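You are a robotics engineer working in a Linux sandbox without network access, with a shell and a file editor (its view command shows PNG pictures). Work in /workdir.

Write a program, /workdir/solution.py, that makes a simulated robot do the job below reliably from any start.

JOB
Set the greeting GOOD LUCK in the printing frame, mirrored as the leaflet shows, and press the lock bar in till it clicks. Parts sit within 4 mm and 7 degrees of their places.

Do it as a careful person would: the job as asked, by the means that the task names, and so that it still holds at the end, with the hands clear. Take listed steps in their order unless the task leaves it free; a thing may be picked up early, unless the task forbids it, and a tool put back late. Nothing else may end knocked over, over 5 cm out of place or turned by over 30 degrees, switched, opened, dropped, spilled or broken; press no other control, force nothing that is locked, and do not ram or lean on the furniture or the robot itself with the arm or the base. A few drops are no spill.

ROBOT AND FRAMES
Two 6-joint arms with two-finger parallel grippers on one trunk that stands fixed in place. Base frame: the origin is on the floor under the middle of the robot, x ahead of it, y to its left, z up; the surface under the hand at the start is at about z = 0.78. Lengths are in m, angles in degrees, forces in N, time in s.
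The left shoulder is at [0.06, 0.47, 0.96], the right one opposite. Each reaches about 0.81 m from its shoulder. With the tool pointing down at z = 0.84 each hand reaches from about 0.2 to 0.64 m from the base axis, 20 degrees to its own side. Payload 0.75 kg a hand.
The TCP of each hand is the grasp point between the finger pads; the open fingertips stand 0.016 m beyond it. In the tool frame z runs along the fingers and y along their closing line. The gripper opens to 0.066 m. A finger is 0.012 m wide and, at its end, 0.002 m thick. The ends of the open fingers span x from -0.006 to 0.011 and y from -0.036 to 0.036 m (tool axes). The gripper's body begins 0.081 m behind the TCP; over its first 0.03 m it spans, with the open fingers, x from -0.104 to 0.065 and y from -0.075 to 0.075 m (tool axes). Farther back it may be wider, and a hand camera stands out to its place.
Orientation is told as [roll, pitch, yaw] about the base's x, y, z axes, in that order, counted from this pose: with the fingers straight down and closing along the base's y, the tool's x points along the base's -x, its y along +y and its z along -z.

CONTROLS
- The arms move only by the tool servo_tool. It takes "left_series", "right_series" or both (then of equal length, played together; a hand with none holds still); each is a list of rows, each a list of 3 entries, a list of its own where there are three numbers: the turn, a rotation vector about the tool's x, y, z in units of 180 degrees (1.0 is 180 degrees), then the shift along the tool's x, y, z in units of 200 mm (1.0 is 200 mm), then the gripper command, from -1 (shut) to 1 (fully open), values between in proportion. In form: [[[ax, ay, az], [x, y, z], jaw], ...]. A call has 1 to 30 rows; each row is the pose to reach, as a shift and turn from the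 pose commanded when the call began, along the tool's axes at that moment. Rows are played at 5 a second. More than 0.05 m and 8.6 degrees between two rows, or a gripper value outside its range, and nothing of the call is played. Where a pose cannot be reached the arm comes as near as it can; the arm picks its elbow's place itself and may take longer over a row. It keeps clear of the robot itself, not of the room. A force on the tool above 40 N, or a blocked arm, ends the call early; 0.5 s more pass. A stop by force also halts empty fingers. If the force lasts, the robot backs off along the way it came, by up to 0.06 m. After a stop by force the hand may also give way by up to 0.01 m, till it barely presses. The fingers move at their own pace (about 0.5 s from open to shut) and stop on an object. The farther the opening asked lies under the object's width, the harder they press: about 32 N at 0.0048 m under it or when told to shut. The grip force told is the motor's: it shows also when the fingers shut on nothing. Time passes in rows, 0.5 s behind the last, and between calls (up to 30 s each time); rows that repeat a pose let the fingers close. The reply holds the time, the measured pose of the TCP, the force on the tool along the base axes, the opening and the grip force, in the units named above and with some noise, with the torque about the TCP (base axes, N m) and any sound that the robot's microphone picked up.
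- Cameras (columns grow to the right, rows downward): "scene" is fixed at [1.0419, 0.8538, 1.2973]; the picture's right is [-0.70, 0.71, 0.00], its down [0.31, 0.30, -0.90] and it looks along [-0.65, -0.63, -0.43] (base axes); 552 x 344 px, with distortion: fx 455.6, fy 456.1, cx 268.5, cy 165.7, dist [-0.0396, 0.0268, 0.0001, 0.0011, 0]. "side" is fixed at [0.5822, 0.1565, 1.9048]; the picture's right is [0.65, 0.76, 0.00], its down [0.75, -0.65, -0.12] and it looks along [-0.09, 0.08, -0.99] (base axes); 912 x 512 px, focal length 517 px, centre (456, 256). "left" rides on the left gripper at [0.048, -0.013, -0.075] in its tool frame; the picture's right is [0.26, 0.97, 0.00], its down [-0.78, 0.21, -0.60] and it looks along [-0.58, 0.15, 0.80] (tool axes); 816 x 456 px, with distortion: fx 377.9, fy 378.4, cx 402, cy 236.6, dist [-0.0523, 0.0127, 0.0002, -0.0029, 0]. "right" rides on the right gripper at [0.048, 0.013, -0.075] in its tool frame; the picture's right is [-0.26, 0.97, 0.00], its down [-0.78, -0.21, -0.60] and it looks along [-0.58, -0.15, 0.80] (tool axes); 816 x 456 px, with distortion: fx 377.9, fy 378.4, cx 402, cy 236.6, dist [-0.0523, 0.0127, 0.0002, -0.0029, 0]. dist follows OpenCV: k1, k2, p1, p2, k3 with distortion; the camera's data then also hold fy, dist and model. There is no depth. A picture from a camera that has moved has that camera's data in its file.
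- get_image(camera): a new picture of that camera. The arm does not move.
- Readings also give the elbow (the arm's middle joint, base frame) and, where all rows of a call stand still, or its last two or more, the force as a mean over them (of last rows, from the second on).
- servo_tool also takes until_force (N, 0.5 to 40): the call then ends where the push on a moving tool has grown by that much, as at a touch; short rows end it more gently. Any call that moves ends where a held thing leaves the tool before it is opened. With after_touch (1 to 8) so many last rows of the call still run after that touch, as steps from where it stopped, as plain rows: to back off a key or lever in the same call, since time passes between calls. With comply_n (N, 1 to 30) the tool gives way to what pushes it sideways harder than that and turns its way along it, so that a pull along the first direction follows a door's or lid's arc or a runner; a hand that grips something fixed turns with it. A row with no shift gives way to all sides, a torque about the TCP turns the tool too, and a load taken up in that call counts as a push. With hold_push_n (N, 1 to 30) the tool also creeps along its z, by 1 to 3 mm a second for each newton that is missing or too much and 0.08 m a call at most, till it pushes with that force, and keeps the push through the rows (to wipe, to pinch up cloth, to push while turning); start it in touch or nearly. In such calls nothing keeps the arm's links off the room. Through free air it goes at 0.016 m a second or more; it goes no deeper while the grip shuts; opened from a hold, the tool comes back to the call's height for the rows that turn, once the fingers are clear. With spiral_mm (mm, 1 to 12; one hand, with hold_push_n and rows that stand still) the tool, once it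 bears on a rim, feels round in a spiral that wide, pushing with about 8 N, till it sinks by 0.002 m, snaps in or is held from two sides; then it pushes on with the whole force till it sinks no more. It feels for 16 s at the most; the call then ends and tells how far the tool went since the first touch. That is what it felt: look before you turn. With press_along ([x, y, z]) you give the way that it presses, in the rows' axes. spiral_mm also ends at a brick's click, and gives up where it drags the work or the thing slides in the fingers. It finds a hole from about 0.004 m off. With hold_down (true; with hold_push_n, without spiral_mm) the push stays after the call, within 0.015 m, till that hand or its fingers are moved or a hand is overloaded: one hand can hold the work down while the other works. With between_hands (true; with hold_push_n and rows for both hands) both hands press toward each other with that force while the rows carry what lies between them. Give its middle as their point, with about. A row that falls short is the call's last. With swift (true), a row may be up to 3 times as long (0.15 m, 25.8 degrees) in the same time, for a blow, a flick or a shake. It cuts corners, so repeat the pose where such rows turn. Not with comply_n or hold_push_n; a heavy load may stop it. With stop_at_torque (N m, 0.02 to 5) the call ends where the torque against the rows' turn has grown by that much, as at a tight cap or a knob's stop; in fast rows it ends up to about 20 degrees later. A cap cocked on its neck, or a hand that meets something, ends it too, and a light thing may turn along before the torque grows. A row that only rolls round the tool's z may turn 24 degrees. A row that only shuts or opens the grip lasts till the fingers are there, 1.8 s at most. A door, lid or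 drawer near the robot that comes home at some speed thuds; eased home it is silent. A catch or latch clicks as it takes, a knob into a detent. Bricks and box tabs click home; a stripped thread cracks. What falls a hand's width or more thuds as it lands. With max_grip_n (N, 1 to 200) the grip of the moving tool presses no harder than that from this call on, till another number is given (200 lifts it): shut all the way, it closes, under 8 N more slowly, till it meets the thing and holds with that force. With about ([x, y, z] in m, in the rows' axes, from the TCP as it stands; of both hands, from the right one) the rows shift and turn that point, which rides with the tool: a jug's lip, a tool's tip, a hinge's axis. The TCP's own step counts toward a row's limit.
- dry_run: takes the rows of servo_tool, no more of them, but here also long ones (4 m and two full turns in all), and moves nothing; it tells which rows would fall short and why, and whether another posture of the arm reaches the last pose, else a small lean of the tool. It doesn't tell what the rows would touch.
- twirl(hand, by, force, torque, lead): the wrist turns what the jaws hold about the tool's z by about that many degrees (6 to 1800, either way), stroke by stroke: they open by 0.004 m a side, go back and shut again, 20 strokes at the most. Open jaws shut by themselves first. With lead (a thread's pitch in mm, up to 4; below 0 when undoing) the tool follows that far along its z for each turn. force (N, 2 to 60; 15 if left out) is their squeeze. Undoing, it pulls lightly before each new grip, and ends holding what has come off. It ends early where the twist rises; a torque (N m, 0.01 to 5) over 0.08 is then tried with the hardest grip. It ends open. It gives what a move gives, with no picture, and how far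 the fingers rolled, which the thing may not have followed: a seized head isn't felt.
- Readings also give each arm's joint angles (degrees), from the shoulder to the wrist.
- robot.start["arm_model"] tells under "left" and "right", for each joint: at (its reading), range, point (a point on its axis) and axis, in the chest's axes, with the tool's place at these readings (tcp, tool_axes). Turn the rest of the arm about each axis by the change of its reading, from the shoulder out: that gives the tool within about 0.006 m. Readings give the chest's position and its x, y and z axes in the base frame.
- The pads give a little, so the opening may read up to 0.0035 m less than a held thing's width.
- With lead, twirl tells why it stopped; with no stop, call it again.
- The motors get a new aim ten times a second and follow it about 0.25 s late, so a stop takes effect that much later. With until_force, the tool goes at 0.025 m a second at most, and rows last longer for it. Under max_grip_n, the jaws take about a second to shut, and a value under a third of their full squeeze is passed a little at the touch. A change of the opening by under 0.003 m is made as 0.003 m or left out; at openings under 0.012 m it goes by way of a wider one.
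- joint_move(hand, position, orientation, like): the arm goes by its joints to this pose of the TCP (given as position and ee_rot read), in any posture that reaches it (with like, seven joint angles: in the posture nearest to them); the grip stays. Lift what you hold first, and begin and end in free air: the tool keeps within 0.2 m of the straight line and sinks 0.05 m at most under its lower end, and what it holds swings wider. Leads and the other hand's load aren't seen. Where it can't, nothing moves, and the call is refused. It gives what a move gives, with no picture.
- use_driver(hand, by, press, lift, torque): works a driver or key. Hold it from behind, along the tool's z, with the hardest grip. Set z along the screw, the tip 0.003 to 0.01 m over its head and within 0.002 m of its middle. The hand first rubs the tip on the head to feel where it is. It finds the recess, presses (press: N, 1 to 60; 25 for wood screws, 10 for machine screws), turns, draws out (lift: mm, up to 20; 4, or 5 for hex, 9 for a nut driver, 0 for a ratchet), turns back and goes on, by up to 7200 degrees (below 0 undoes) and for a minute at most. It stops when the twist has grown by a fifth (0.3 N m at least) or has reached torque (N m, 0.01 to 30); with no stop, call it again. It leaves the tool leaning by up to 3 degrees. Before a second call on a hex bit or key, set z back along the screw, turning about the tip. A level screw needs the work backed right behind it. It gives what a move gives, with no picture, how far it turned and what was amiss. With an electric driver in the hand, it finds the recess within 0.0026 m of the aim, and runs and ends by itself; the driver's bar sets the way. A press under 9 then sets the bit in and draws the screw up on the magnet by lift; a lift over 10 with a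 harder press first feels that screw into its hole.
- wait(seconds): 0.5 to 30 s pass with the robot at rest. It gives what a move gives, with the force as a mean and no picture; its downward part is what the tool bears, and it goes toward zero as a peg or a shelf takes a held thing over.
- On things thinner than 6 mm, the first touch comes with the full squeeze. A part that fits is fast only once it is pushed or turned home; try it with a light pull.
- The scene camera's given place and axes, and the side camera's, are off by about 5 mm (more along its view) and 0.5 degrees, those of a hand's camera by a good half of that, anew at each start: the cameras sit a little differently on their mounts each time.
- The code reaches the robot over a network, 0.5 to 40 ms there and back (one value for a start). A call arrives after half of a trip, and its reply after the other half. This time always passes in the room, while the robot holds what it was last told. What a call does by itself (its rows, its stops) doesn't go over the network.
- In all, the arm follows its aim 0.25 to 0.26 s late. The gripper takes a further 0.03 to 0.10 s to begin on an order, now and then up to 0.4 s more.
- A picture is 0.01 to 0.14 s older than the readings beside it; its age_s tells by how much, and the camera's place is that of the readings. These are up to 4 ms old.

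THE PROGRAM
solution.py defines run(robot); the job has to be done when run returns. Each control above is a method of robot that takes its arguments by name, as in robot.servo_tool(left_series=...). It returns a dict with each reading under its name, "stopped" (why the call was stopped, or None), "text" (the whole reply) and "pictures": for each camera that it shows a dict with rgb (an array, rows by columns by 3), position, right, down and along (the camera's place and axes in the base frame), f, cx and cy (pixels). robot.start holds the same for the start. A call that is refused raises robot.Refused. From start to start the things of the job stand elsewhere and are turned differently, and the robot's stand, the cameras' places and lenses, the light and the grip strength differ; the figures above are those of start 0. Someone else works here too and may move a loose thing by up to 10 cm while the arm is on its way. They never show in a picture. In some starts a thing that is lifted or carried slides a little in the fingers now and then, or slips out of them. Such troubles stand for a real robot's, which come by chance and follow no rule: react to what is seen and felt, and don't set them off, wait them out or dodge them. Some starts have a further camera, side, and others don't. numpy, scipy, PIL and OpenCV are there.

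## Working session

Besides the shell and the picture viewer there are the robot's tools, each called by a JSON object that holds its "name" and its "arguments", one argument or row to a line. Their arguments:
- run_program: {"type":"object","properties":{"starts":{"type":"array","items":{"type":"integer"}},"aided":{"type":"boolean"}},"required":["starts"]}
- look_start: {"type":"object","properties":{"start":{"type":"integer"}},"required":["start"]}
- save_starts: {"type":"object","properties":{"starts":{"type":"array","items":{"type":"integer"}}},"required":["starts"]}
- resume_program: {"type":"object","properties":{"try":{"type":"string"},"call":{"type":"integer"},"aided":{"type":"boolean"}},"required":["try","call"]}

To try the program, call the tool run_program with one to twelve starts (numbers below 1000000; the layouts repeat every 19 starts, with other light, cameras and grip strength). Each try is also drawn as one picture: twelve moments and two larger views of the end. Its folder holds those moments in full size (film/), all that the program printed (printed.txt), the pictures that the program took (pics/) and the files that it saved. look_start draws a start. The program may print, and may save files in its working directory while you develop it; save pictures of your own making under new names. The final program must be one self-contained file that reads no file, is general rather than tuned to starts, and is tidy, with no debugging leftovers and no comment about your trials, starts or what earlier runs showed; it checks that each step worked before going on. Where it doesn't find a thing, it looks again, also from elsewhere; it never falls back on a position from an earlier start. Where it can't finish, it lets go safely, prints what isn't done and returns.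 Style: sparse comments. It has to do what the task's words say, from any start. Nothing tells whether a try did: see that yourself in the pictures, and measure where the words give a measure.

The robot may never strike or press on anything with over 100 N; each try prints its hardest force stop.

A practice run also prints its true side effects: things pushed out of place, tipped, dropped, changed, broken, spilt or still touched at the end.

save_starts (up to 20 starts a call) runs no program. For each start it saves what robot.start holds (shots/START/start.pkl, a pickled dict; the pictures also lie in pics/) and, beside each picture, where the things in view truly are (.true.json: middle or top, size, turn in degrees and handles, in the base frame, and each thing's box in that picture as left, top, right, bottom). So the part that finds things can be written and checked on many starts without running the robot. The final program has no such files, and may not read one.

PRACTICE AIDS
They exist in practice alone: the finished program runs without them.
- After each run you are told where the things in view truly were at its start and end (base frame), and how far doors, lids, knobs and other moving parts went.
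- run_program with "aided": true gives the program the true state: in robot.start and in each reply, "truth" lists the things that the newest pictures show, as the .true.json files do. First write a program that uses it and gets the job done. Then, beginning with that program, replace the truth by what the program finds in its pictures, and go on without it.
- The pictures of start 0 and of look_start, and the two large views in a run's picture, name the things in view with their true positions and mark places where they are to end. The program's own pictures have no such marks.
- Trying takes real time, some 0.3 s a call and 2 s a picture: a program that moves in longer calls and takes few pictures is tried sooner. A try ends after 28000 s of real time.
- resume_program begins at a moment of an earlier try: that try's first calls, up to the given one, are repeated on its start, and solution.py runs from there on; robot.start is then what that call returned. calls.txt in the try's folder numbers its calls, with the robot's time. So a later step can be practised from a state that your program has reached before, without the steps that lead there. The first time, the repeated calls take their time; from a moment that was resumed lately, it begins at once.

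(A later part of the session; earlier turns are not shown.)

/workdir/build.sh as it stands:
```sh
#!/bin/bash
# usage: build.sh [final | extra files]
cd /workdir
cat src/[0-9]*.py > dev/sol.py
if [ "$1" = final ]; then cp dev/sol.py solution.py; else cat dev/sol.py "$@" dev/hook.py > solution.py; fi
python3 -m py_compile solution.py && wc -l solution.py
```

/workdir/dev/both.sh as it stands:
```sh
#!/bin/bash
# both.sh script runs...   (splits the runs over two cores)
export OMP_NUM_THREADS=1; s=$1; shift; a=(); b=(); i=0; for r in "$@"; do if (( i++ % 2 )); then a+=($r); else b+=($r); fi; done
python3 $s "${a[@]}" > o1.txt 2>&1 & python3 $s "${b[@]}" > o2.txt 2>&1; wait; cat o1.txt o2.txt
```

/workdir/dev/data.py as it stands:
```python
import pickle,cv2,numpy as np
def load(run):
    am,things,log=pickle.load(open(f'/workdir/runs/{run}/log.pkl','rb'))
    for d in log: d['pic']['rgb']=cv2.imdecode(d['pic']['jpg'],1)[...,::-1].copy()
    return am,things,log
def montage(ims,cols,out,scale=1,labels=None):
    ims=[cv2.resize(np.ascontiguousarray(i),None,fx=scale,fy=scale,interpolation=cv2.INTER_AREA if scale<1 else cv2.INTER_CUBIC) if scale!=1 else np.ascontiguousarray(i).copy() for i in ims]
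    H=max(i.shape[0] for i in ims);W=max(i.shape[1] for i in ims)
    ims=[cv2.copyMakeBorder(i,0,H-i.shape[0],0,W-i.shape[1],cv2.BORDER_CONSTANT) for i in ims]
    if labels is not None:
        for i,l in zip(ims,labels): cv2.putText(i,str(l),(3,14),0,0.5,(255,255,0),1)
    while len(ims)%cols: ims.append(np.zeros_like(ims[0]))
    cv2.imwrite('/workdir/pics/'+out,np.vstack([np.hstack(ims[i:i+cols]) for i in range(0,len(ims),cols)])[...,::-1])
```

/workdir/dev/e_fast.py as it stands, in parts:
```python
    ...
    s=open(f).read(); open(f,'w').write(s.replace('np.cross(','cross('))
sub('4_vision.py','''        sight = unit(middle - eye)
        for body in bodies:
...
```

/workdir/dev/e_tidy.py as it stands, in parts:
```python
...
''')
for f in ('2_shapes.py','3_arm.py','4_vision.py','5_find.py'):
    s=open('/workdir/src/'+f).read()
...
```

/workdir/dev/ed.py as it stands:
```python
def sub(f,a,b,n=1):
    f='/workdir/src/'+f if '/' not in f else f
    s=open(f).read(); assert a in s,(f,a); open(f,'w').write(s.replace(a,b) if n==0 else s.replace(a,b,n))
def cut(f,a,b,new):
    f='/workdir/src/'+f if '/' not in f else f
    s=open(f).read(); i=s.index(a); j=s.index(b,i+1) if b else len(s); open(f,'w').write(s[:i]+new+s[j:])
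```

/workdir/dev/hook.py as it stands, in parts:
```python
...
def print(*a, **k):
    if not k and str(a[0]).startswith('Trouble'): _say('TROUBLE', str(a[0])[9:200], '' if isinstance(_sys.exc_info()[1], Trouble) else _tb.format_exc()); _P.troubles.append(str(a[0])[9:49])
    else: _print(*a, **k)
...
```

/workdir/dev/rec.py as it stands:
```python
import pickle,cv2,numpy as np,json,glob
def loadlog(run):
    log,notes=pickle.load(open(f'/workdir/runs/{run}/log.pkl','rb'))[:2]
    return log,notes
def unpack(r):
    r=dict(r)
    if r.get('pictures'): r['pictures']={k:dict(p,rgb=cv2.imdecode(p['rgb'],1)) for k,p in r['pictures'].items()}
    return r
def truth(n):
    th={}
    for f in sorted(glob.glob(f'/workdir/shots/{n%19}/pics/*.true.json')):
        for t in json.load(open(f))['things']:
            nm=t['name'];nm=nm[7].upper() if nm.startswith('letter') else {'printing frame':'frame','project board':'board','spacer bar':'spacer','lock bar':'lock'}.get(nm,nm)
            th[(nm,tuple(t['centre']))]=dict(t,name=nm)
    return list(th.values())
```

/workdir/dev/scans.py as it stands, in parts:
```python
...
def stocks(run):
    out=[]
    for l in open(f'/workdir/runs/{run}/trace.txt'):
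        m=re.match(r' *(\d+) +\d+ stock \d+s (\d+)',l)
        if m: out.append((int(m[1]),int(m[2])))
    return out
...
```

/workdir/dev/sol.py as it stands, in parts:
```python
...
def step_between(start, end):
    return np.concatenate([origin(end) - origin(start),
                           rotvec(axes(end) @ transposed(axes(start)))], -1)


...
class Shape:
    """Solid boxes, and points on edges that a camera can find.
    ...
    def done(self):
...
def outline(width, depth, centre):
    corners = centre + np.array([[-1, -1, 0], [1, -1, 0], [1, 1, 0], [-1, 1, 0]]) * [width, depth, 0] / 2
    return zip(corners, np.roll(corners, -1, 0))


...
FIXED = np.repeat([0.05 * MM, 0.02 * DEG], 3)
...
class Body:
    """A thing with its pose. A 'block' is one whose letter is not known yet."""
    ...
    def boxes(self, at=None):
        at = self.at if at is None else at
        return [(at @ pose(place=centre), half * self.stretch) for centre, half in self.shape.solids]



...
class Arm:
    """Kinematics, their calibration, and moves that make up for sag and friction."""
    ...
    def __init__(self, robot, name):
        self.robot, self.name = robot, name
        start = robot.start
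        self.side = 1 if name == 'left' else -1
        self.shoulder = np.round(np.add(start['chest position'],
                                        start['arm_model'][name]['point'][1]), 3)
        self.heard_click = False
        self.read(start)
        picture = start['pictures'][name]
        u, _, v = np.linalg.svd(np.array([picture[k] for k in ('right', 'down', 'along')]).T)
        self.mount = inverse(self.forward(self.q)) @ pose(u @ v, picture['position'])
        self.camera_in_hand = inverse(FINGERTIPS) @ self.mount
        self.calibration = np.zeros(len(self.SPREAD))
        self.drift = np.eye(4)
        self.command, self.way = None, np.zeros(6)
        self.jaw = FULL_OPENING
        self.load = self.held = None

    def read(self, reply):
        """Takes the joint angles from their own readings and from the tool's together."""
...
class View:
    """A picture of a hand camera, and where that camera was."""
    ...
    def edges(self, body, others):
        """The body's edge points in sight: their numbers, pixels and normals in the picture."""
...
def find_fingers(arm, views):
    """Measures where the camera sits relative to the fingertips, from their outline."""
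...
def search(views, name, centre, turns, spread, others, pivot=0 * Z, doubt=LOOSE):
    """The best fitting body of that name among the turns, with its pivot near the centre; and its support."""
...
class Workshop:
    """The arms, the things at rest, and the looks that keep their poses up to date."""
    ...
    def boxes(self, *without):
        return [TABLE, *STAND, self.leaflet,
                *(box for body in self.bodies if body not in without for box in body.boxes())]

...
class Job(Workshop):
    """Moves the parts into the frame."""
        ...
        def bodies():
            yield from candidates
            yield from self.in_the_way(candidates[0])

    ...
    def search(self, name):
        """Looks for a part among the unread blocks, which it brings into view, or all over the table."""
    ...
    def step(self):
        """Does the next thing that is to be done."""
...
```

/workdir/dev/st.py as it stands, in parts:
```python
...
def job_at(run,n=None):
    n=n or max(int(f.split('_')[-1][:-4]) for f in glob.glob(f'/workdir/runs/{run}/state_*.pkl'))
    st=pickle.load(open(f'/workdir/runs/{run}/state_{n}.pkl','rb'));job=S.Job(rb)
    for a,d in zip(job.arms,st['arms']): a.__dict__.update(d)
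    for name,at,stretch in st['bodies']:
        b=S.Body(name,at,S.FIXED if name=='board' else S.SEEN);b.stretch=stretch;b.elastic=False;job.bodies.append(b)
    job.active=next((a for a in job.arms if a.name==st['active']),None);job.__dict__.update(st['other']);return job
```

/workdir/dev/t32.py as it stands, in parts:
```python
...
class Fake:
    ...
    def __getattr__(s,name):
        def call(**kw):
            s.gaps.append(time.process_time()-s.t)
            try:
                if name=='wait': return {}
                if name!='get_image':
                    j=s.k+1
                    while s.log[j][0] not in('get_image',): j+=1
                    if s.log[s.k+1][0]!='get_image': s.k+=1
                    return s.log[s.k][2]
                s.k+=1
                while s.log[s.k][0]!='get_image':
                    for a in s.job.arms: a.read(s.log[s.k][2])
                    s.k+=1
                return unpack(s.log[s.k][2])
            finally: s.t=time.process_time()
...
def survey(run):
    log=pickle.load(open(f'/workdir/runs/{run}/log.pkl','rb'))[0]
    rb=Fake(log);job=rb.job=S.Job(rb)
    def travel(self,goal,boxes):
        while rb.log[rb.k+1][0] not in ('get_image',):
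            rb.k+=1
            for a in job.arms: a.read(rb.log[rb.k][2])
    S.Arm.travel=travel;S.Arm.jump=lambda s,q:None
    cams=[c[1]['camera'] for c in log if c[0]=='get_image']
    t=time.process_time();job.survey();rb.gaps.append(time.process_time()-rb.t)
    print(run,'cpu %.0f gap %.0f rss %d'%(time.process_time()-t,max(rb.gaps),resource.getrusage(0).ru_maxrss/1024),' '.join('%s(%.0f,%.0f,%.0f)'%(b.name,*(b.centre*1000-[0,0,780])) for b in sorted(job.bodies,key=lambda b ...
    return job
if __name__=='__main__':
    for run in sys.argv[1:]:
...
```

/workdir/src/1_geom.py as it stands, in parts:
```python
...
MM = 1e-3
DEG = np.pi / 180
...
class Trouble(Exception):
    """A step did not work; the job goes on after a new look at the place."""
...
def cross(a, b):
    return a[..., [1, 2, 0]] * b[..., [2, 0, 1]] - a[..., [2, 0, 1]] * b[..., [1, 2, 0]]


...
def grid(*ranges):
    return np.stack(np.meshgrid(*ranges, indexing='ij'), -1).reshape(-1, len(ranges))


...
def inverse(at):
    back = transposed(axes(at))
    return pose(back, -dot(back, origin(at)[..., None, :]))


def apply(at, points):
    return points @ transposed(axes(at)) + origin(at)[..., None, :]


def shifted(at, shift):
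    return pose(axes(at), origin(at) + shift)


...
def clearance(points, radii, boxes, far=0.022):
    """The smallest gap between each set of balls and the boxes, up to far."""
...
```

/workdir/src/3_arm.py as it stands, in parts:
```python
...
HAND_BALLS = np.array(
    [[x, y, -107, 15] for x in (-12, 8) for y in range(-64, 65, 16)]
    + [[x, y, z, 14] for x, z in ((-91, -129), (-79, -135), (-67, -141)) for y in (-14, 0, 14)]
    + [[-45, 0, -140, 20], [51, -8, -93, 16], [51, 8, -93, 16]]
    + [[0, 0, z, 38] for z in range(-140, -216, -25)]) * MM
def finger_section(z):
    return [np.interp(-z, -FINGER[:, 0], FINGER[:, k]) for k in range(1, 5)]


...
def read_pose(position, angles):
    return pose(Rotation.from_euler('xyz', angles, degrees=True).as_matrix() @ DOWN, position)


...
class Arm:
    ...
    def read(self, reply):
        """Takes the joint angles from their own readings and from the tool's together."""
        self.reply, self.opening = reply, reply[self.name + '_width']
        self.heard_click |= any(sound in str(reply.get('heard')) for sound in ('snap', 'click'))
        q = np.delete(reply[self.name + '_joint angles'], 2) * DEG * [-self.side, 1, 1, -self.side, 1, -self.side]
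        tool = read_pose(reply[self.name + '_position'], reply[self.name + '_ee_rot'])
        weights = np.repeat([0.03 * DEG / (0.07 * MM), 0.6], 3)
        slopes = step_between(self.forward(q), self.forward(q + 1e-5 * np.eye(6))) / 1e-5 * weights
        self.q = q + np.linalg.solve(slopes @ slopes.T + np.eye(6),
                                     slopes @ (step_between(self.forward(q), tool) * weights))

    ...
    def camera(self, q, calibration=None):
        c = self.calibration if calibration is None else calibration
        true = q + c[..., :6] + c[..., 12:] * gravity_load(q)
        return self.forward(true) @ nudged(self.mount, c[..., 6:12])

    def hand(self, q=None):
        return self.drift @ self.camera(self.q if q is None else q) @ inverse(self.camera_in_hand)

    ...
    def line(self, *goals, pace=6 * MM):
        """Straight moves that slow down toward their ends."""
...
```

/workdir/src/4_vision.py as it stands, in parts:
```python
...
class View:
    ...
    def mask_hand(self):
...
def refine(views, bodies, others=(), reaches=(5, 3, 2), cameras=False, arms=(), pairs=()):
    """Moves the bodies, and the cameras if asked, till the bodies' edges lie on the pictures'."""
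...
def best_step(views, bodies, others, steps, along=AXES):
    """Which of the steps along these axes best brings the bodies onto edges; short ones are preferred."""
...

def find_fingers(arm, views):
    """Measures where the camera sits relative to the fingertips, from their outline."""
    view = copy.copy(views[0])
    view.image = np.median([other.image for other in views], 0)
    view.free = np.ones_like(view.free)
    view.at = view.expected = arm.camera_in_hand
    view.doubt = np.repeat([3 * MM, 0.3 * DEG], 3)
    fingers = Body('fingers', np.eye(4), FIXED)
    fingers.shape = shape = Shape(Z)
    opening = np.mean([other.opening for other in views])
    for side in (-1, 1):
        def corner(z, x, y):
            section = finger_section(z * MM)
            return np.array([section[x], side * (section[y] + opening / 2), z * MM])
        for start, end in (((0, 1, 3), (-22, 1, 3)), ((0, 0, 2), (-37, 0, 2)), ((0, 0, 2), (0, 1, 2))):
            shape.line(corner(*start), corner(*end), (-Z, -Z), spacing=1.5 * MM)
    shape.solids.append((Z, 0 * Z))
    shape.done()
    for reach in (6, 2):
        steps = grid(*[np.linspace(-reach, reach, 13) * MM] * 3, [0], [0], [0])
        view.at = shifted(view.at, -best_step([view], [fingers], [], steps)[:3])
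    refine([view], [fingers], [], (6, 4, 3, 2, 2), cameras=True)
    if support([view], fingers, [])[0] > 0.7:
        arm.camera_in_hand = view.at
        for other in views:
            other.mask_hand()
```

View /workdir/runs/021_start106/film.png

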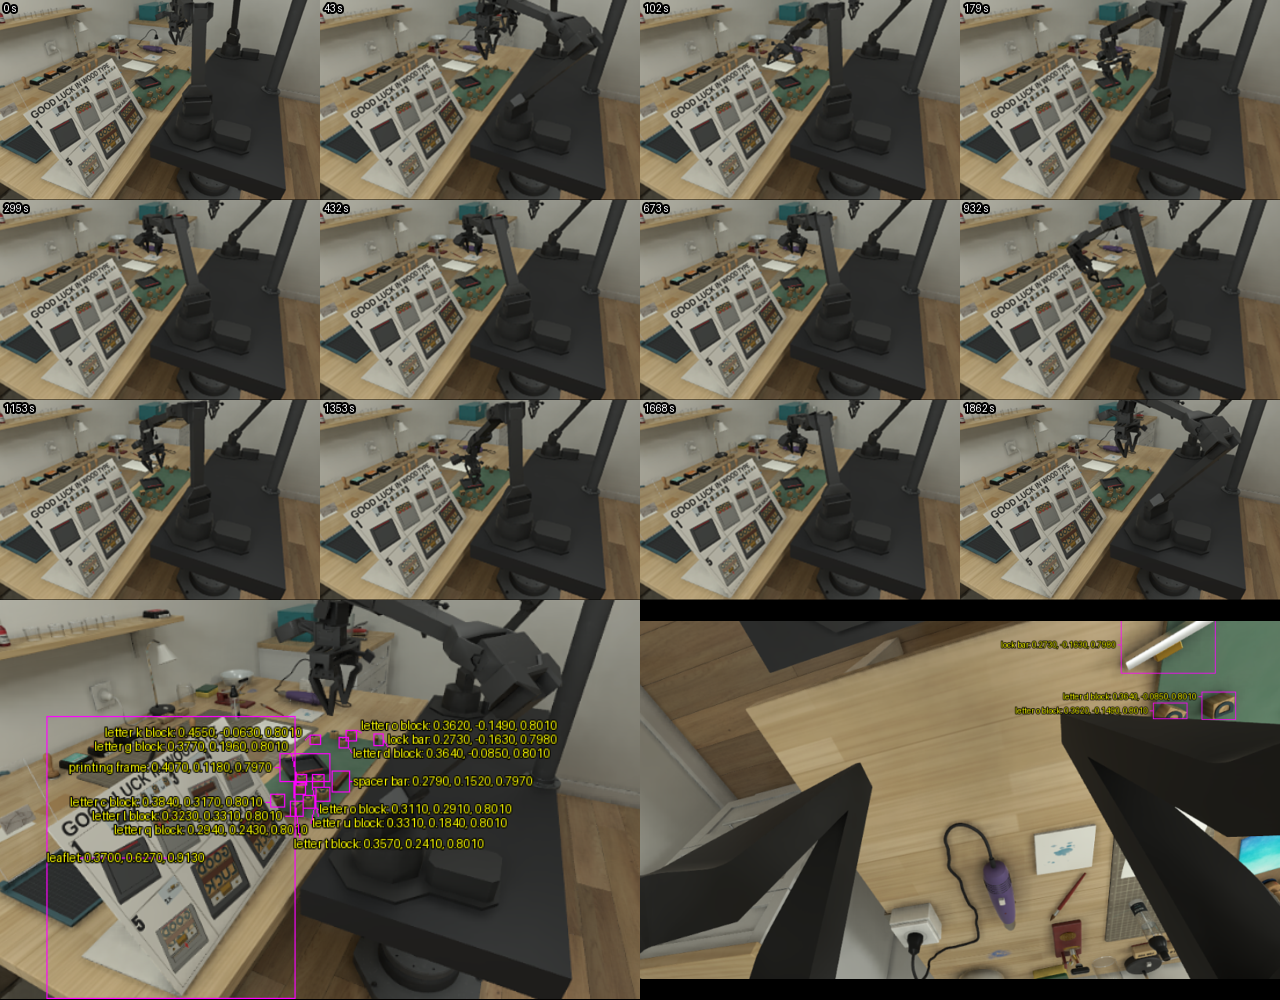

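```bash
cd /workdir/dev; cat > t33.py <<'E'
# finger calibration of runs: t33.py run... ; draws the outline for the first run
import sys,pickle,numpy as np,cv2,copy
import sol as S
from rec import unpack
from data import montage
from t32 import Fake
np.set_printoptions(precision=1,suppress=True,linewidth=200)
def first_views(run):
    log=pickle.load(open(f'/workdir/runs/{run}/log.pkl','rb'))[0]
    rb=Fake(log);arms={n:S.Arm(rb,n) for n in('left','right')};V={'left':[],'right':[]};k=0
    for n,kw,r in log[1:]:
        if 'refused' in r: continue
        if n=='get_image':
            a=arms[kw['camera']];V[a.name].append(S.View(a,unpack(r)['pictures'][a.name]));k+=1
            if k==26: break
        else:
            for a in arms.values(): a.read(r)
    return arms,V
if __name__=='__main__':
  ims=[]
  for run in sys.argv[1:]:
    arms,V=first_views(run);out=[run]
    for n,a in arms.items():
        c0=a.camera_in_hand;sup=S.support;got={}
        def support(v,b,o): got.update(v=v[0],b=b,s=sup(v,b,o));return got['s']
        S.support=support;S.find_fingers(a,V[n][:4]);S.support=sup
        st=S.step_between(c0,got['v'].at);out+=[n,np.r_[st[:3]*1e3,np.degrees(st[3:])],'%.2f/%d'%got['s']]
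        if len(ims)<4:
            v=got['v'];im=(v.image**.5*255).astype(np.uint8).copy()
            for u in v.edges(got['b'],[])[1]: cv2.circle(im,tuple(np.round(u*16).astype(int)),14,(255,0,255),-1,cv2.LINE_AA,4)
            ims.append(im)
    print(*out)
  montage(ims,2,'m.png',1,list('1234'))
E
OMP_NUM_THREADS=1 python3 t33.py 021_start106 021_start102 021_start100 021_start75 021_start105
```

```text
021_start106 left [-0.9  1.8 -0.7 -0.1  0.1 -0.1] 0.66/96 right [-1.4 -0.8 -0.3  0.   0.2  0.3] 0.74/96
021_start102 left [-0.7 -4.5 -3.3 -0.1  0.1  0.2] 1.00/96 right [-0.3 -2.5  2.6 -0.  -0.   0.1] 1.00/96
021_start100 left [ 1.9  1.4 -0.9 -0.3 -0.1  0.1] 0.99/96 right [-4.1 -2.1  4.1  0.2  0.1 -0.1] 1.00/96
021_start75 left [-3.  -2.5  2.1  0.   0.1 -0. ] 1.00/96 right [ 1.7 -0.5 -0.5  0.   0.2  0.1] 0.96/96
021_start105 left [ 3.2 -1.9 -2.1 -0.2  0.1  0.1] 1.00/96 right [-3.   0.9  5.7  0.2 -0.  -0.1] 1.00/96
```

View /workdir/pics/m.png

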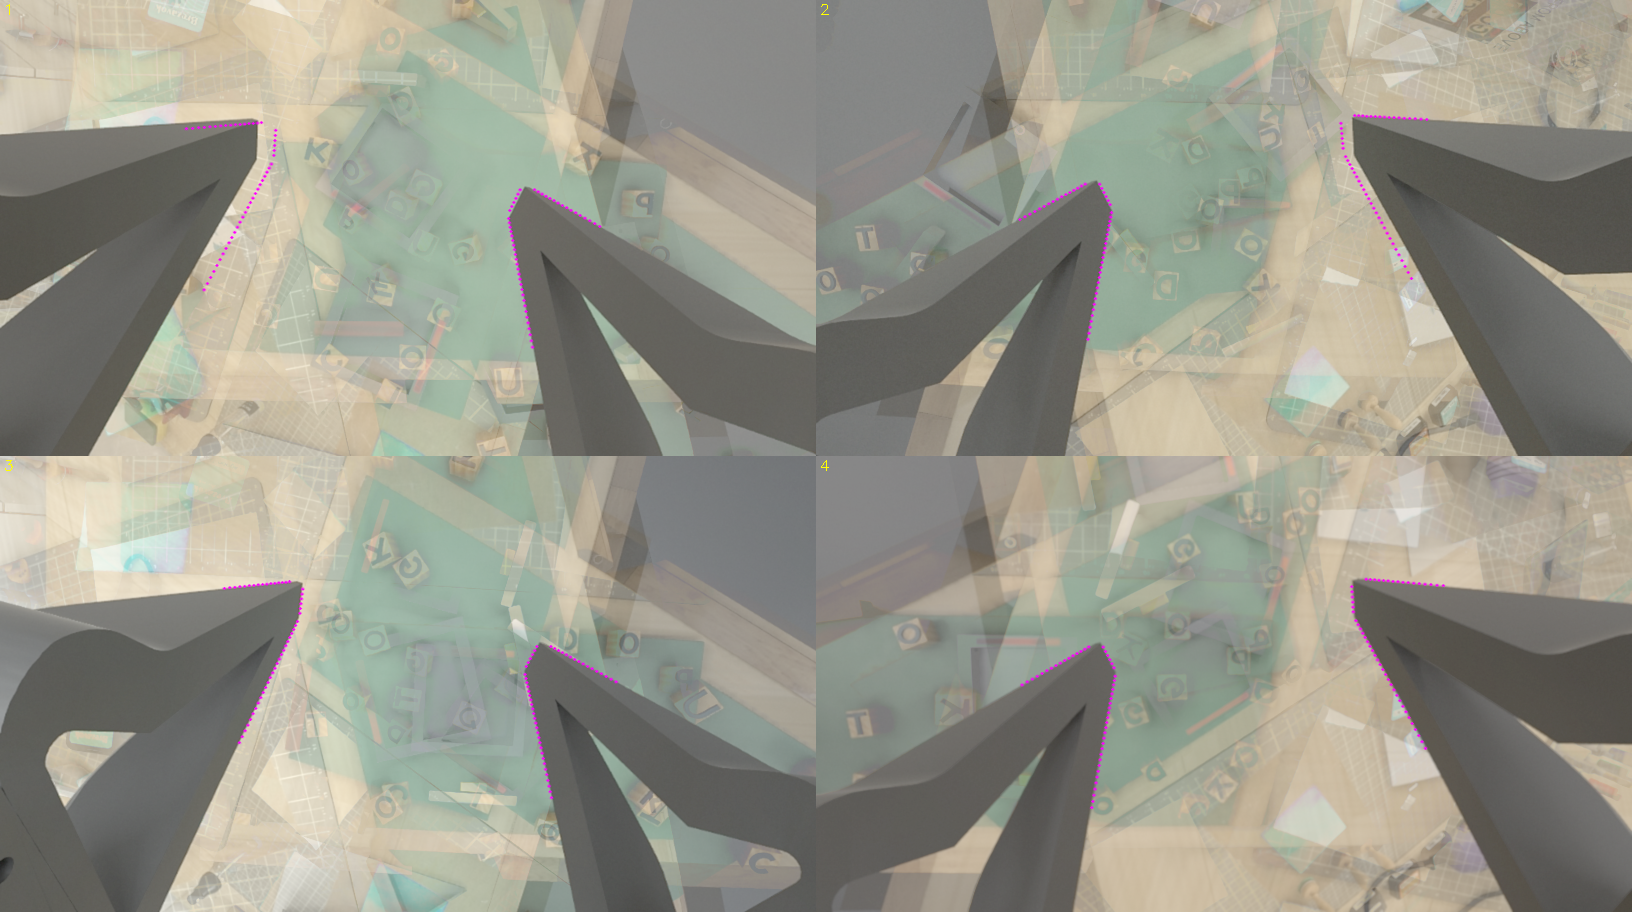

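```bash
cd /workdir/dev; cat > e_fing.py <<'E'
from ed import *
cut('4_vision.py','def find_fingers(',None,'''def fingertip_shape(opening):
    def corner(side, z, x, y):
        section = finger_section(z * MM)
        return np.array([section[x], side * (section[y] + opening / 2), z * MM])

    shape = Shape(Z)
    for side in (-1, 1):
        for start, end in (((0, 1, 3), (-22, 1, 3)), ((0, 0, 2), (-37, 0, 2)), ((0, 0, 2), (0, 1, 2))):
            shape.line(corner(side, *start), corner(side, *end), (-Z, -Z), spacing=1.5 * MM)
    shape.solids.append((Z, 0 * Z))
    return shape.done()


def find_fingers(arm, views):
    """Measures where the camera sits relative to the fingertips, from their outline."""
    view = copy.copy(views[0])
    view.image = np.median([other.image for other in views], 0)
    view.free = np.ones_like(view.free)
    view.expected, view.doubt = arm.camera_in_hand, np.repeat([6 * MM, 0.3 * DEG], 3)
    fingers = Body('fingers', np.eye(4), FIXED)
    fingers.shape = fingertip_shape(np.mean([other.opening for other in views]))
    best = (0, None)
    for guess in sorted(grid([-9, 0, 9], [-9, 0, 9], [-16, -8, 0, 8, 16]) * MM, key=length):
        view.at = shifted(view.expected, guess)
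        for reach in (6, 2):
            steps = grid(*[np.linspace(-reach, reach, 13) * MM] * 3, [0], [0], [0])
            view.at = shifted(view.at, -best_step([view], [fingers], [], steps)[:3])
        refine([view], [fingers], [], (6, 4, 3, 2, 2), cameras=True)
        best = max(best, (support([view], fingers, [])[0], view.at), key=lambda found: found[0])
        if best[0] > 0.93:
            break
    if best[0] < 0.8:
        raise Trouble(f'the {arm.name} fingertips are not to be made out')
    arm.camera_in_hand = best[1]
    for other in views:
        other.mask_hand()
''')
E
python3 e_fing.py; cd ..; ./build.sh; cd dev; sed -i "s/st=S.step_between(c0,got\['v'\].at);/st=S.step_between(c0,a.camera_in_hand);got['v'].at=a.camera_in_hand;got['s']=sup([got['v']],got['b'],[]);/" t33.py; ./both.sh t33.py $(cd ../runs; ls -d 018* 019* 02[01]*/log.pkl | sed 's#/log.pkl##'); OMP_NUM_THREADS=1 python3 t33.py 021_start106
```

```text
2236 solution.py
018_start42 left [ 1.8 -1.3 -1.1  0.   0.1 -0.2] 1.00/96 right [-1.8 -2.5  6.9  0.2  0.2 -0.1] 1.00/96
018_start44 left [-4.8  1.2  5.1 -0.1  0.2 -0. ] 1.00/96 right [ 2.4 -0.8 -4.7  0.1  0.1  0. ] 1.00/96
018_start47 left [ 2.5 -5.2 -2.5 -0.2  0.   0.1] 1.00/96 right [-2.4 -1.1  2.8  0.   0.   0.2] 1.00/96
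019_start50 left [ 0.5  3.8 -5.4 -0.2  0.1 -0.3] 1.00/96 right [-3.9  0.   1.3  0.3  0.1  0.1] 1.00/96
019_start53 left [-2.5  0.5  2.   0.   0.1 -0.3] 1.00/96 right [ 0.1  1.9 -4.1  0.   0.2  0.2] 0.99/96
019_start60 left [-4.7 -1.8  4.   0.1  0.  -0.1] 1.00/96 right [-0.2  1.5 -1.8  0.1  0.2 -0. ] 0.99/96
019_start73 left [ 3.4 -0.3 -5.9 -0.1  0.  -0. ] 1.00/96 right [ 0.1 -0.7 -0.8  0.   0.2 -0.1] 0.96/96
020_start108 left [-0.9  2.7  2.  -0.4  0.1  0.1] 1.00/96 right [-0.7 -1.1  0.   0.3  0.1  0.2] 1.00/96
021_start100 left [ 1.9  1.4 -0.9 -0.3 -0.1  0.1] 0.99/96 right [-4.1 -2.1  4.1  0.2  0.1 -0.1] 1.00/96
021_start102 left [-0.7 -4.6 -3.3 -0.1  0.1  0.2] 1.00/96 right [-0.3 -2.5  2.6 -0.1 -0.   0.1] 1.00/96
021_start105 left [ 3.2 -1.9 -2.1 -0.2  0.1  0.1] 1.00/96 right [-3.   0.9  5.7  0.2 -0.  -0.1] 1.00/96
021_start109 left [-1.1  0.1  3.  -0.1  0.1 -0.1] 1.00/96 right [0.6 0.1 3.1 0.2 0.1 0. ] 1.00/96
021_start111 left [-3.7 -0.1 -3.4 -0.1  0.1 -0.3] 1.00/96 right [-1.3  3.1  1.  -0.1  0.1  0.1] 1.00/96
018_start41 left [-2.4  1.  -0.4 -0.1  0.2 -0.2] 1.00/96 right [ 1.5  1.1 -3.3 -0.1  0.2  0.2] 0.98/96
018_start43 left [-0.5 -2.1  0.1 -0.2  0.1 -0. ] 1.00/96 right [-4.1 -2.1  2.3  0.1  0.2  0. ] 1.00/96
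018_start45 left [-2.  -2.1 -0.1 -0.   0.   0. ] 1.00/96 right [-1.6 -0.5 -1.4  0.1 -0.1  0.1] 1.00/96
019_start49 left [ 1.3 -0.4 -2.3 -0.   0.1 -0.1] 1.00/96 right [-0.5 -0.8  1.1  0.   0.   0.2] 1.00/96
019_start51 left [-1.7 -0.7 -0.4  0.   0.  -0. ] 1.00/96 right [-1.2  0.8  1.8  0.   0.2 -0.4] 1.00/96
019_start55 left [ 0.1 -1.2 -2.7 -0.3  0.2  0.1] 0.99/96 right [ 0.7  1.9  1.5  0.1  0.1 -0.1] 0.98/96
019_start62 left [ 0.4 -0.4 -2.  -0.1  0.1 -0.2] 1.00/96 right [ 0.9  1.5 -1.3 -0.   0.1  0.1] 1.00/96
020_start107 left [-2.5  2.2 -1.  -0.1  0.1 -0.2] 1.00/96 right [-0.8  1.5  0.6 -0.   0.   0.2] 0.99/96
020_start66 left [ 3.7  0.1 -3.8 -0.   0.  -0.1] 1.00/96 right [-4.4  1.   3.2  0.2  0.  -0.2] 1.00/96
021_start101 left [ 1.9  2.1  1.1 -0.   0.2 -0. ] 1.00/96 right [-0.5  0.9  0.4 -0.   0.1 -0.1] 0.94/96
021_start103 left [ 1.1 -0.4 -1.  -0.1  0.2 -0.1] 1.00/96 right [-4.  -2.   2.8  0.1 -0.2 -0. ] 0.95/96
021_start106 left [-3.6  4.4  5.4 -0.   0.2 -0.1] 1.00/96 right [-2.6 -2.7  3.4  0.1  0.3 -0.2] 1.00/96
021_start110 left [ 2.   0.3  0.1 -0.1  0.  -0. ] 1.00/96 right [-0.9 -2.   2.9  0.1  0.1  0.1] 1.00/96
021_start75 left [-3.  -2.5  2.1  0.   0.1 -0. ] 1.00/96 right [ 1.7 -0.5 -0.5  0.   0.1  0.1] 0.96/96
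021_start106 left [-3.6  4.4  5.4 -0.   0.2 -0.1] 1.00/96 right [-2.6 -2.7  3.4  0.1  0.3 -0.2] 1.00/96
```

View /workdir/pics/m.png

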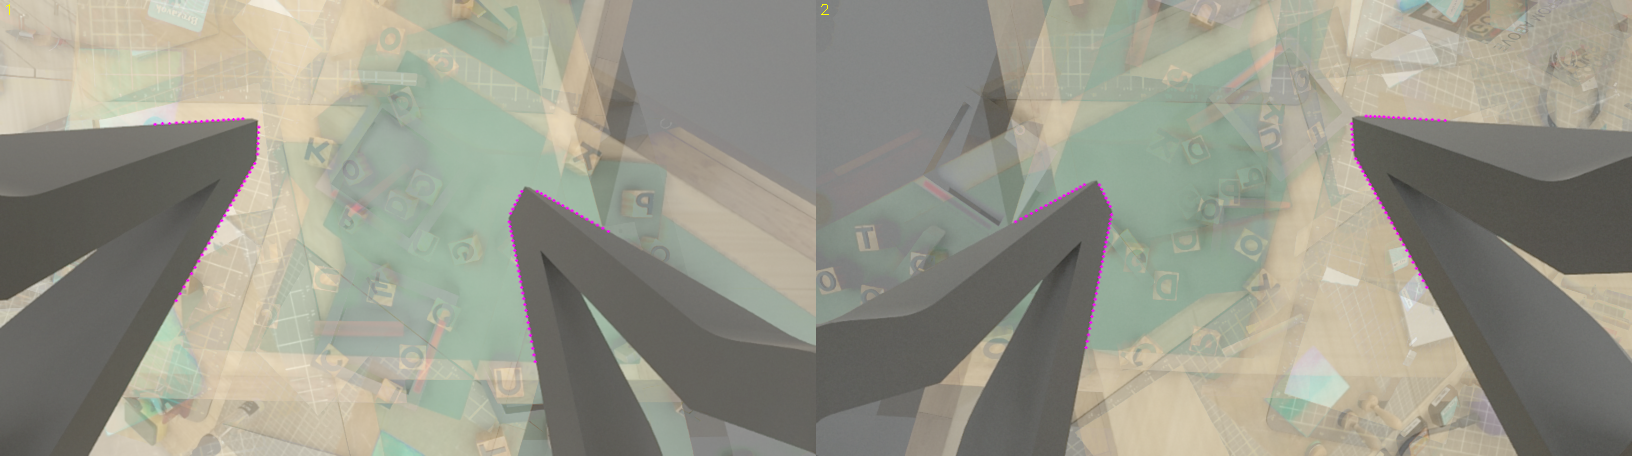

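```bash
cd /workdir/dev; for r in 021_start75 021_start100 020_start66; do echo == $r; grep -B7 -A1 TROUBLE ../runs/$r/trace.txt | sed 's/  */ /g; s/\. / /g; s/-0 /0 /g' | cut -c1-200; done
```

```text
== 021_start75
 221 499 STEP
 221 499 plan 1.0s L left axis 0 lean 52 -> 38 [398.1 195.7 802.1] -> [399.3 195.4 799.5] stage
 223 504 look 0.3s drift [ 0.4 0 -0.4 0.1 0 0.1] | L [ 0.3 0 -0.5 0.4 -0.9 -1 ] s0.94/42
 224 506 line 15 [ 0.1 -0.4 0 0.1 0.1 0.1] F [-1 -1 2.]
 225 508 line 18 [ 0 -1 4.4 0.2 0.2 -0.3] F [-2 3 14.]
 226 509 line 4 [ 0.3 -1.5 4.6 0.3 0 -0.6] F [-2 3 14.]
 227 510 grip 0.0 -> 18.4 F 31
 227 510 TROUBLE the grasp of the L failed 
 227 510 RECOVER [[398.3 195.7 801.7]]
--
 253 584 STEP
 253 584 plan 3.1s L left axis 0 lean 52 -> 38 [399.1 193.1 802 ] -> [399.3 195.4 799.5] stage
 256 600 look 0.4s drift [ 0.3 0 -0.1 0 0 0 ] | L [ 0.4 0.2 -0.3 0.1 0 0.1] s0.95/54
 257 602 line 14 [-0.1 0.9 -0.3 0.1 0.1 0.1] F [-1 0 2.]
 258 603 line 18 [ 2.4 -3 5.7 0.7 0 -1 ] F [-4 6 14.]
 259 605 line 7 [ 2.3 -2.8 6 0.3 -0.3 -1 ] F [ 0 -1 15.]
 260 606 grip 0.0 -> 18.4 F 31
 260 606 TROUBLE the grasp of the L failed 
 260 606 RECOVER [[399.6 193.3 801.7]]
--
 446 1028 STEP
 446 1028 plan 1.0s lock right axis 0 lean 52 -> 38 [ 330.9 -167.6 796 ] -> [286.4 -3 794.6] stage
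 450 1041 look 0.4s drift [ 0.5 -1.5 -0.6 -0.1 -0.1 0 ] | lock [-0.6 0 0.5 -0.3 1.1 -0.2] s0.68/114
 451 1044 line 13 [ 0 0.8 0 -0.1 -0.3 -0.1] F [-6 -4 2.]
 452 1045 line 18 [ 0.2 1.5 5.5 -1.3 0.1 -1 ] F [-12 -7 13.]
 453 1046 line 6 [ 0.8 2.3 5.1 -1.4 0 -1.3] F [-6 -4 12.]
 454 1048 grip 0.0 -> 27.0 F 31
 454 1048 TROUBLE the grasp of the lock failed 
 454 1048 RECOVER [[ 330.3 -167.6 796.5]]
== 021_start100
 474 1031 look 0.8s drift [-0.3 -0.1 -0.3 0 0.1 0 ] | frame [-0.1 -0.1 0 0 0 0 ] s1.00/79 | held [-0.2 -0.1 0.1 0 -0.3 0 ] s0.97/63 | slot [-1.8 -0.1 36.9 0.3 -0.3 0 ]
 475 1033 line 10 uv [ 0.8 0.6 -0.1 -0.2 0 0.2] F [0 3 2.]
 476 1034 line 1 uv [ 0.7 0.8 -2.1 0 -0.1 0 ] F [ 4 11 -2.]
 477 1035 line 2 uv [ 0.3 -0.4 -0.5 0 -0.1 0 ] F [ 5 12 -2.]
 478 1037 line 21 uv [ 2.5 0.4 4.5 0.1 -0.2 -0.4] F [ 1 0 7.]
 479 1037 look 0.9s drift [-0.3 -0.1 -0.8 -0.1 0.1 0 ] | held [0.1 0 0 0 0.2 0 ] s0.89/53 | slot [-0.3 -2.2 9.9 0.1 -0.4 -0.1]
 480 1039 line 27 uv [ 2.1 0 -1.6 -0.1 0.1 -0.1] F [ 0 0 -4.]
 480 1039 TROUBLE the C does not enter the frame 
 480 1039 RECOVER [[ 477.2 -106.3 793.8]]
== 020_start66
 225 574 STEP
 225 574 plan 1.1s U left axis 1 lean 51 -> 38 [433.1 204.9 801 ] -> [433.1 205.1 799.5] stage
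 227 582 look 0.3s drift [-0.3 0 0.2 0 0 0 ] | U [ 0.2 -0.8 0 -1.3 -2.1 0.8] s0.93/44
 228 586 line 15 [ 0.1 -0.2 0.9 -0.2 0 -0.1] F [ 0 -1 2.]
 229 588 line 19 [ 0.2 -2.4 6 0.4 0.2 -0.7] F [-5 8 14.]
 230 591 line 6 [ 1.1 -3.9 7.1 0.6 -0.1 -1.3] F [-2 1 17.]
 231 592 grip 0.0 -> 24.3 F 29
 231 592 TROUBLE the grasp of the U failed 
 231 592 RECOVER [[433.3 204.2 800.9]]
```

```bash
cd /workdir/dev; cat > t34.py <<'E'
# all grasp descents: stall height, lean, contact lever. t34.py run...
import sys,re,pickle,numpy as np,sol as S,lk
np.set_printoptions(precision=2,suppress=True,linewidth=200)
for run in sys.argv[1:]:
    log,notes,looks,base=lk.load(run);L=open(f'/workdir/runs/{run}/trace.txt').read().split('\n')
    for i,l in enumerate(L):
        m=re.search(r'plan \S+ (\S+) (\w+) axis (\d) lean (\d+) ->',l)
        if not m or int(m[4])<35: continue
        j=next((j for j in range(i,min(i+10,len(L))) if 'grip 0.0' in L[j]),None)
        if j is None: continue
        n=int(L[j].split()[0])-1;h=m[2];n0=max(k for k in looks if k<n);r=log[n-base][2];r0=log[n0+1-base][2]
        e=np.array(re.search(r'\[(.*?)\]',L[j-1])[1].split(),float)
        T=S.read_pose(r[h+'_position'],r[h+'_ee_rot']);F=np.subtract(r[h+'_force'],r0[h+'_force']);M=np.subtract(r[h+'_torque'],r0[h+'_torque'])
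        print(run[4:],n,m[1],h[0],'ax',m[3],'lean',m[4],'up in tool',T[2,:3],'err',e[:3],'F',F.round(0),'lever',(np.cross(F,M)/(F@F)@T[:3,:3]*1000).round(0) if F@F>50 else '')
E
./both.sh t34.py $(cd ../runs; ls -d 018* 019* 02[01]*/log.pkl | sed 's#/log.pkl##' | grep -v t106) | sed 's/  */ /g; s/\. / /g; s/-0 /0 /g' | sort -k8,8n | awk '$8>=45' | cut -c1-150
```

```text
start101 293 lock r ax 0 lean 45 up in tool [ 0.65 0.14 -0.74] err [-0.1 -0.6 0.8] F [-1 -1 2.] lever 
start105 324 D l ax 0 lean 45 up in tool [ 0.69 -0.02 -0.72] err [0 0.5 -0.1] F [-7 5 -2.] lever [ 27 -1 -16.]
start108 177 O l ax 0 lean 45 up in tool [ 0.71 0.03 -0.7 ] err [ 2.1 -1.7 2 ] F [ 3 0 -5.] lever 
start108 318 U l ax 0 lean 45 up in tool [ 0.69 0.01 -0.73] err [0.1 0.3 0.5] F [ 2 -4 1.] lever 
start109 352 lock r ax 0 lean 45 up in tool [ 0.71 0.02 -0.7 ] err [ 0.7 -0.1 -0.3] F [0 0 -6.] lever 
start44 347 lock r ax 0 lean 45 up in tool [ 0.65 0.14 -0.74] err [1.6 2.9 0.9] F [ 7 5 -5.] lever [0 0 2.]
start45 224 L l ax 0 lean 45 up in tool [ 0.68 -0.04 -0.73] err [-0.5 0.9 0.2] F [ 2 -6 -0.] lever 
start51 172 O l ax 0 lean 45 up in tool [ 0.71 0.03 -0.7 ] err [ 0.3 0.6 -0.4] F [-3 4 0.] lever 
start51 302 U l ax 0 lean 45 up in tool [ 0.71 0.03 -0.7 ] err [1.1 0.6 0.5] F [-2 2 1.] lever 
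start55 143 O l ax 1 lean 45 up in tool [-0.74 -0.02 -0.68] err [-0.3 2.1 -0.6] F [ 3 -5 -2.] lever 
start45 184 L l ax 0 lean 46 up in tool [-0.7 0.05 -0.72] err [-0.3 0.5 -0.6] F [-1 0 0.] lever 
start75 472 lock r ax 0 lean 46 up in tool [ 0.67 0.17 -0.72] err [ 1.1 -0.1 0.5] F [-1 0 0.] lever 
start105 452 K r ax 1 lean 51 up in tool [ 0.78 -0.01 -0.62] err [-0.8 -1 -0.1] F [0 0 0.] lever 
start62 186 G r ax 0 lean 51 up in tool [ 0.76 -0.03 -0.65] err [ 0.1 -0.3 -0.5] F [-6 0 1.] lever 
start66 230 U l ax 1 lean 51 up in tool [ 0.79 0.02 -0.61] err [ 1.1 -3.9 7.1] F [-2 2 15.] lever [-109 6 -120.]
start100 195 G r ax 0 lean 52 up in tool [ 0.76 -0.02 -0.64] err [0.6 0.4 0.7] F [-6 0 1.] lever 
start105 289 O r ax 1 lean 52 up in tool [ 0.78 -0.01 -0.62] err [-0.8 0.3 1.6] F [-2 -2 -1.] lever 
start108 113 O r ax 0 lean 52 up in tool [ 0.79 0 -0.61] err [ 0.7 -0.1 0.9] F [-3 -1 1.] lever 
start110 166 D r ax 0 lean 52 up in tool [ 0.79 0 -0.62] err [ 0.1 -0.8 -0.6] F [-3 -6 1.] lever 
start43 133 G r ax 0 lean 52 up in tool [ 0.76 -0.02 -0.65] err [ 0.9 -0.7 -1.1] F [-3 -1 0.] lever 
start75 226 L l ax 0 lean 52 up in tool [ 0.81 -0.02 -0.59] err [ 0.3 -1.5 4.6] F [0 4 12.] lever [ -76 5 -135.]
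start75 259 L l ax 0 lean 52 up in tool [ 0.81 -0.02 -0.58] err [ 2.3 -2.8 6 ] F [ 1 -1 13.] lever [-100 -3 -158.]
start75 453 lock r ax 0 lean 52 up in tool [ 0.76 0.15 -0.63] err [0.8 2.3 5.1] F [ 0 0 10.] lever [ -86 -24 -110.]
start51 111 O r ax 0 lean 53 up in tool [ 0.79 0 -0.61] err [ 0.9 -0.2 0.6] F [-4 -3 2.] lever 
start53 161 D r ax 0 lean 53 up in tool [ 0.78 0 -0.62] err [ 0.2 0 0.4] F [-3 -6 1.] lever 
```

```bash
cd /workdir/dev; cat > t35.py <<'E'
# gap of the hand's back part at the end of leaning grasps
import sys,re,pickle,numpy as np,sol as S,lk
np.set_printoptions(precision=1,suppress=True,linewidth=200)
for run in sys.argv[1:]:
    log,notes,looks,base=lk.load(run);L=open(f'/workdir/runs/{run}/trace.txt').read().split('\n');N={t['n']:t for t in notes}
    for i,l in enumerate(L):
        m=re.search(r'plan \S+ (\S+) (\w+) axis (\d) lean (\d+) ->',l)
        if not m or int(m[4])<44: continue
        j=next((j for j in range(i,min(i+10,len(L))) if 'grip 0.0' in L[j]),None)
        if j is None: continue
        n=int(L[j].split()[0])-1;h=m[2];lo=looks[max(k for k in looks if k<n)]
        st=pickle.load(open(f'/workdir/runs/{run}/state_{int(l.split()[0])}.pkl','rb'));a=S.Arm(lk._rb,h);a.__dict__.update(st['arms'][h=='right'])
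        a.drift=lo['at']@S.inverse(a.camera(lo['q']));H=a.hand(N[n]['q'])
        if H[2,0]<0: continue
        B=lk.bodies(lo['after']);things=[('table',[S.TABLE]),('stand',S.STAND)]+[(b.name,b.boxes()) for b in B]
        P=S.HAND_BALLS[S.HAND_BALLS[:,0]<-.04];pts=S.apply(H,P[:,:3])
        g=sorted((S.clearance(pts[:,None],0,bx,.06)-P[:,3]).min()*1000 for _,bx in things)
        nm=min(things,key=lambda t:(S.clearance(pts[:,None],0,t[1],.06)-P[:,3]).min())[0]
        F=np.array(log[n-base][2][h+'_force'])
        print('%.1f'%g[0],run[9:],n,m[1],h[0],'up',(H[2,:3]*100).round(),nm,'back at',(pts[1]*1000).round(),'Fz %.0f'%F[2])
E
./both.sh t35.py $(cd ../runs; ls -d 018* 019* 02[01]*/log.pkl | sed 's#/log.pkl##' | grep -v t106) | sed 's/  */ /g; s/\. / /g; s/-0 /0 /g' | sort -n | cut -c1-150
```

```text
8.3 51 172 O l up [ 71 0 -71.] Q back at [269 167 828.] Fz 2
8.5 51 302 U l up [ 71 1 -71.] Q back at [269 167 829.] Fz 3
9.3 75 226 L l up [ 79 0 -61.] board back at [249 134 812.] Fz 14
9.6 45 224 L l up [ 71 0 -71.] lock back at [254 55 828.] Fz 2
9.8 51 111 O r up [ 79 0 -61.] board back at [ 405 -221 809.] Fz 4
9.8 75 259 L l up [ 80 0 -60.] board back at [250 134 813.] Fz 15
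10.4 66 230 U l up [ 80 -1 -60.] board back at [284 142 814.] Fz 17
10.6 108 177 O l up [ 71 1 -71.] Q back at [268 166 830.] Fz -2
10.9 108 113 O r up [ 79 0 -61.] board back at [ 405 -223 810.] Fz 3
11.7 75 453 lock r up [ 79 13 -60.] table back at [ 496 -199 807.] Fz 12
13.4 110 166 D r up [ 79 0 -61.] table back at [ 247 -100 807.] Fz 2
13.5 62 186 G r up [ 79 0 -61.] table back at [ 459 -429 808.] Fz 2
13.6 43 133 G r up [ 79 0 -61.] table back at [ 458 -389 808.] Fz 2
13.7 105 452 K r up [ 79 0 -61.] table back at [ 403 -322 808.] Fz 3
14.0 105 289 O r up [ 80 0 -61.] table back at [ 400 -318 808.] Fz 1
14.4 53 161 D r up [ 79 0 -61.] table back at [240 -97 808.] Fz 2
14.5 100 195 G r up [ 79 0 -61.] table back at [ 458 -428 809.] Fz 4
14.9 108 318 U l up [ 68 -2 -73.] Q back at [268 165 835.] Fz 2
24.9 75 472 lock r up [ 70 15 -70.] table back at [ 493 -201 821.] Fz 2
25.6 109 352 lock r up [ 71 0 -71.] board back at [ 481 -246 825.] Fz -3
25.7 101 293 lock r up [ 68 15 -72.] board back at [422 -81 831.] Fz 3
26.0 44 347 lock r up [ 68 15 -72.] board back at [423 -77 831.] Fz -3
26.3 101 87 G r up [ 69 2 -72.] table back at [ 401 -368 820.] Fz 3
28.1 44 81 G r up [ 69 2 -72.] table back at [ 402 -367 822.] Fz 3
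30.7 105 324 D l up [ 71 0 -71.] frame back at [484 160 828.] Fz 0
```

```bash
cd /workdir/dev; head -qn1 t1[0-9].py t2[0-9].py t3[01].py t[3-8].py | cut -c1-150; cat st.py; cat t24.py
```

```text
from t6 import *
from st import *
from st import *
from st import *
import lk,sol as S,numpy as np,cv2
from st import *
from st import *
import glob,json,numpy as np,lk,pickle
from t9 import *
# t19.py run state first last x y radius [drop name]
from scans import *
from scans import *
from scans import *
import lk,sol as S,numpy as np,sys
from st import *
from t9 import *
# replay looks: errors of frame and contents against truth
import lk,sol as S,numpy as np,sys
import lk,sol as S,numpy as np,sys
import re,glob,numpy as np
import lk,sol as S,numpy as np,sys,cv2
# debug a look: prints supports at stages
from surv import *
from surv import *
from surv import *
# planner check on detected worlds
from st import *
from st import *
import sys,pickle,glob,time,numpy as np
import sol as S
np.set_printoptions(precision=2,suppress=True,linewidth=200)
class R: pass
rb=R();rb.start=pickle.load(open('/workdir/shots/0/start.pkl','rb'))
def job_at(run,n=None):
    n=n or max(int(f.split('_')[-1][:-4]) for f in glob.glob(f'/workdir/runs/{run}/state_*.pkl'))
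    st=pickle.load(open(f'/workdir/runs/{run}/state_{n}.pkl','rb'));job=S.Job(rb)
    for a,d in zip(job.arms,st['arms']): a.__dict__.update(d)
    for name,at,stretch in st['bodies']:
        b=S.Body(name,at,S.FIXED if name=='board' else S.SEEN);b.stretch=stretch;b.elastic=False;job.bodies.append(b)
    job.active=next((a for a in job.arms if a.name==st['active']),None);job.__dict__.update(st['other']);return job
from st import *
job=job_at(sys.argv[1],int(sys.argv[2]));name=sys.argv[3];slot=int(sys.argv[4]) if len(sys.argv)>4 else None
b=[b for b in job.bodies if b.name==name and b not in job.seated()][0]
print('way',[x.name for x in job.in_the_way(b)])
for ch in (S.grasps,S.makeshift_grasps):
    t=time.time();g=ch(b);c=job.costs(b,b.at[None],*g);r=job.plan(b,*g,slot)
    print(ch.__name__,len(g[0]),np.isfinite(c).sum(),c.min(),'%.1fs'%(time.time()-t),r and (r[0].name,r[1][:3,1],r[2],(b.at@r[1])[:3,2],r[3][:3,3],r[3][2,:3],r[4]))
```

```bash
cd /workdir/dev; cat > t36.py <<'E'
# plan at every saved state with the old and the present hand model
from st import *
import os
class Done(Exception): pass
OLD=S.HAND_BALLS[~((np.abs(S.HAND_BALLS[:,0]+.096)<1e-6))];NEW=S.HAND_BALLS
def stop(*a,**k): raise Done('other')
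def grasp(self,arm,body,hold,opening): raise Done('%s %s %.0f%s'%(body.name,arm.name[0],np.degrees(np.arccos(-(body.at@hold)[2,2]*.9999)),' MAKESHIFT'*self._ms))
S.Job.grasp=grasp;S.Workshop.scan=lambda *a,**k:None;S.Workshop.travel=stop;S.Workshop.sweep=stop
mg=S.makeshift_grasps
def ms(b): J._ms=True;return mg(b)
S.makeshift_grasps=ms
for run in sys.argv[1:]:
    tr=open(f'/workdir/runs/{run}/trace.txt').read().split('\n')
    import re
    ns=sorted({int(l.split()[0]) for l in tr if (m:=re.search(r'plan .* lean (\d+) -> (\d+)',l)) and max(int(m[1]),int(m[2]))>40})
    for n in ns:
        if not os.path.exists(f'/workdir/runs/{run}/state_{n}.pkl'): n=max(k for k in (int(f.split('_')[-1][:-4]) for f in glob.glob(f'/workdir/runs/{run}/state_*.pkl')) if k<n)
        out=[]
        for S.HAND_BALLS in (OLD,NEW):
            J=job_at(run,n);J._ms=False
            try: J.step();out.append('none')
            except (Done,S.Trouble) as e: out.append(str(e))
        print(run[9:],n,out[0],'' if out[0]==out[1] else '=> '+out[1])
E
python3 - <<'E'
from ed import *
sub('3_arm.py','''    + [[x, y, z, 14] for x, z in ((-91, -129), (-79, -135), (-67, -141)) for y in (-14, 0, 14)]''','''    + [[x, y, z, 14] for x, z in ((-96, -118), (-91, -129), (-79, -135), (-67, -141)) for y in (-14, 0, 14)]''')
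E
cd ..; ./build.sh; cd dev; ./both.sh t36.py $(cd ../runs; ls -d 018* 019* 02[01]*/log.pkl | sed 's#/log.pkl##' | grep -v t106) > o3.txt; wc -l o3.txt; grep -E "=>|MAKE|no way|Error" o3.txt
```

```text
2236 solution.py
57 o3.txt
42 279 lock l 38 => lock l 45
50 272 lock l 25 => lock l 33
53 157 D r 53 => D r 45
53 310 lock l 38 => lock l 45
73 285 U l 36 => U l 43
108 109 O r 52 => O r 45
108 408 lock l 38 => lock l 45
100 191 G r 52 => G r 45
100 434 C l 37 => C l 45
102 241 lock l 31 => lock l 39
105 282 O r 52 => O r 45
110 344 lock l 38 => lock l 45
75 221 L l 52 => L l 44
75 253 L l 52 => L l 45
75 346 L l 37 => L l 44
75 446 lock r 52 => lock r 45
43 128 G r 52 => G r 45
45 180 L l 39 => L l 46
49 266 lock r 43 => lock r 36
51 107 O r 53 => O r 45
51 393 lock l 38 => lock l 45
55 138 O l 45 => O l 52
62 395 C l 37 => C l 45
107 276 lock l 24 => lock l 31
66 225 U l 51 => U l 44
66 244 U l 37 => U l 45
111 259 U l 36 => U l 44
```

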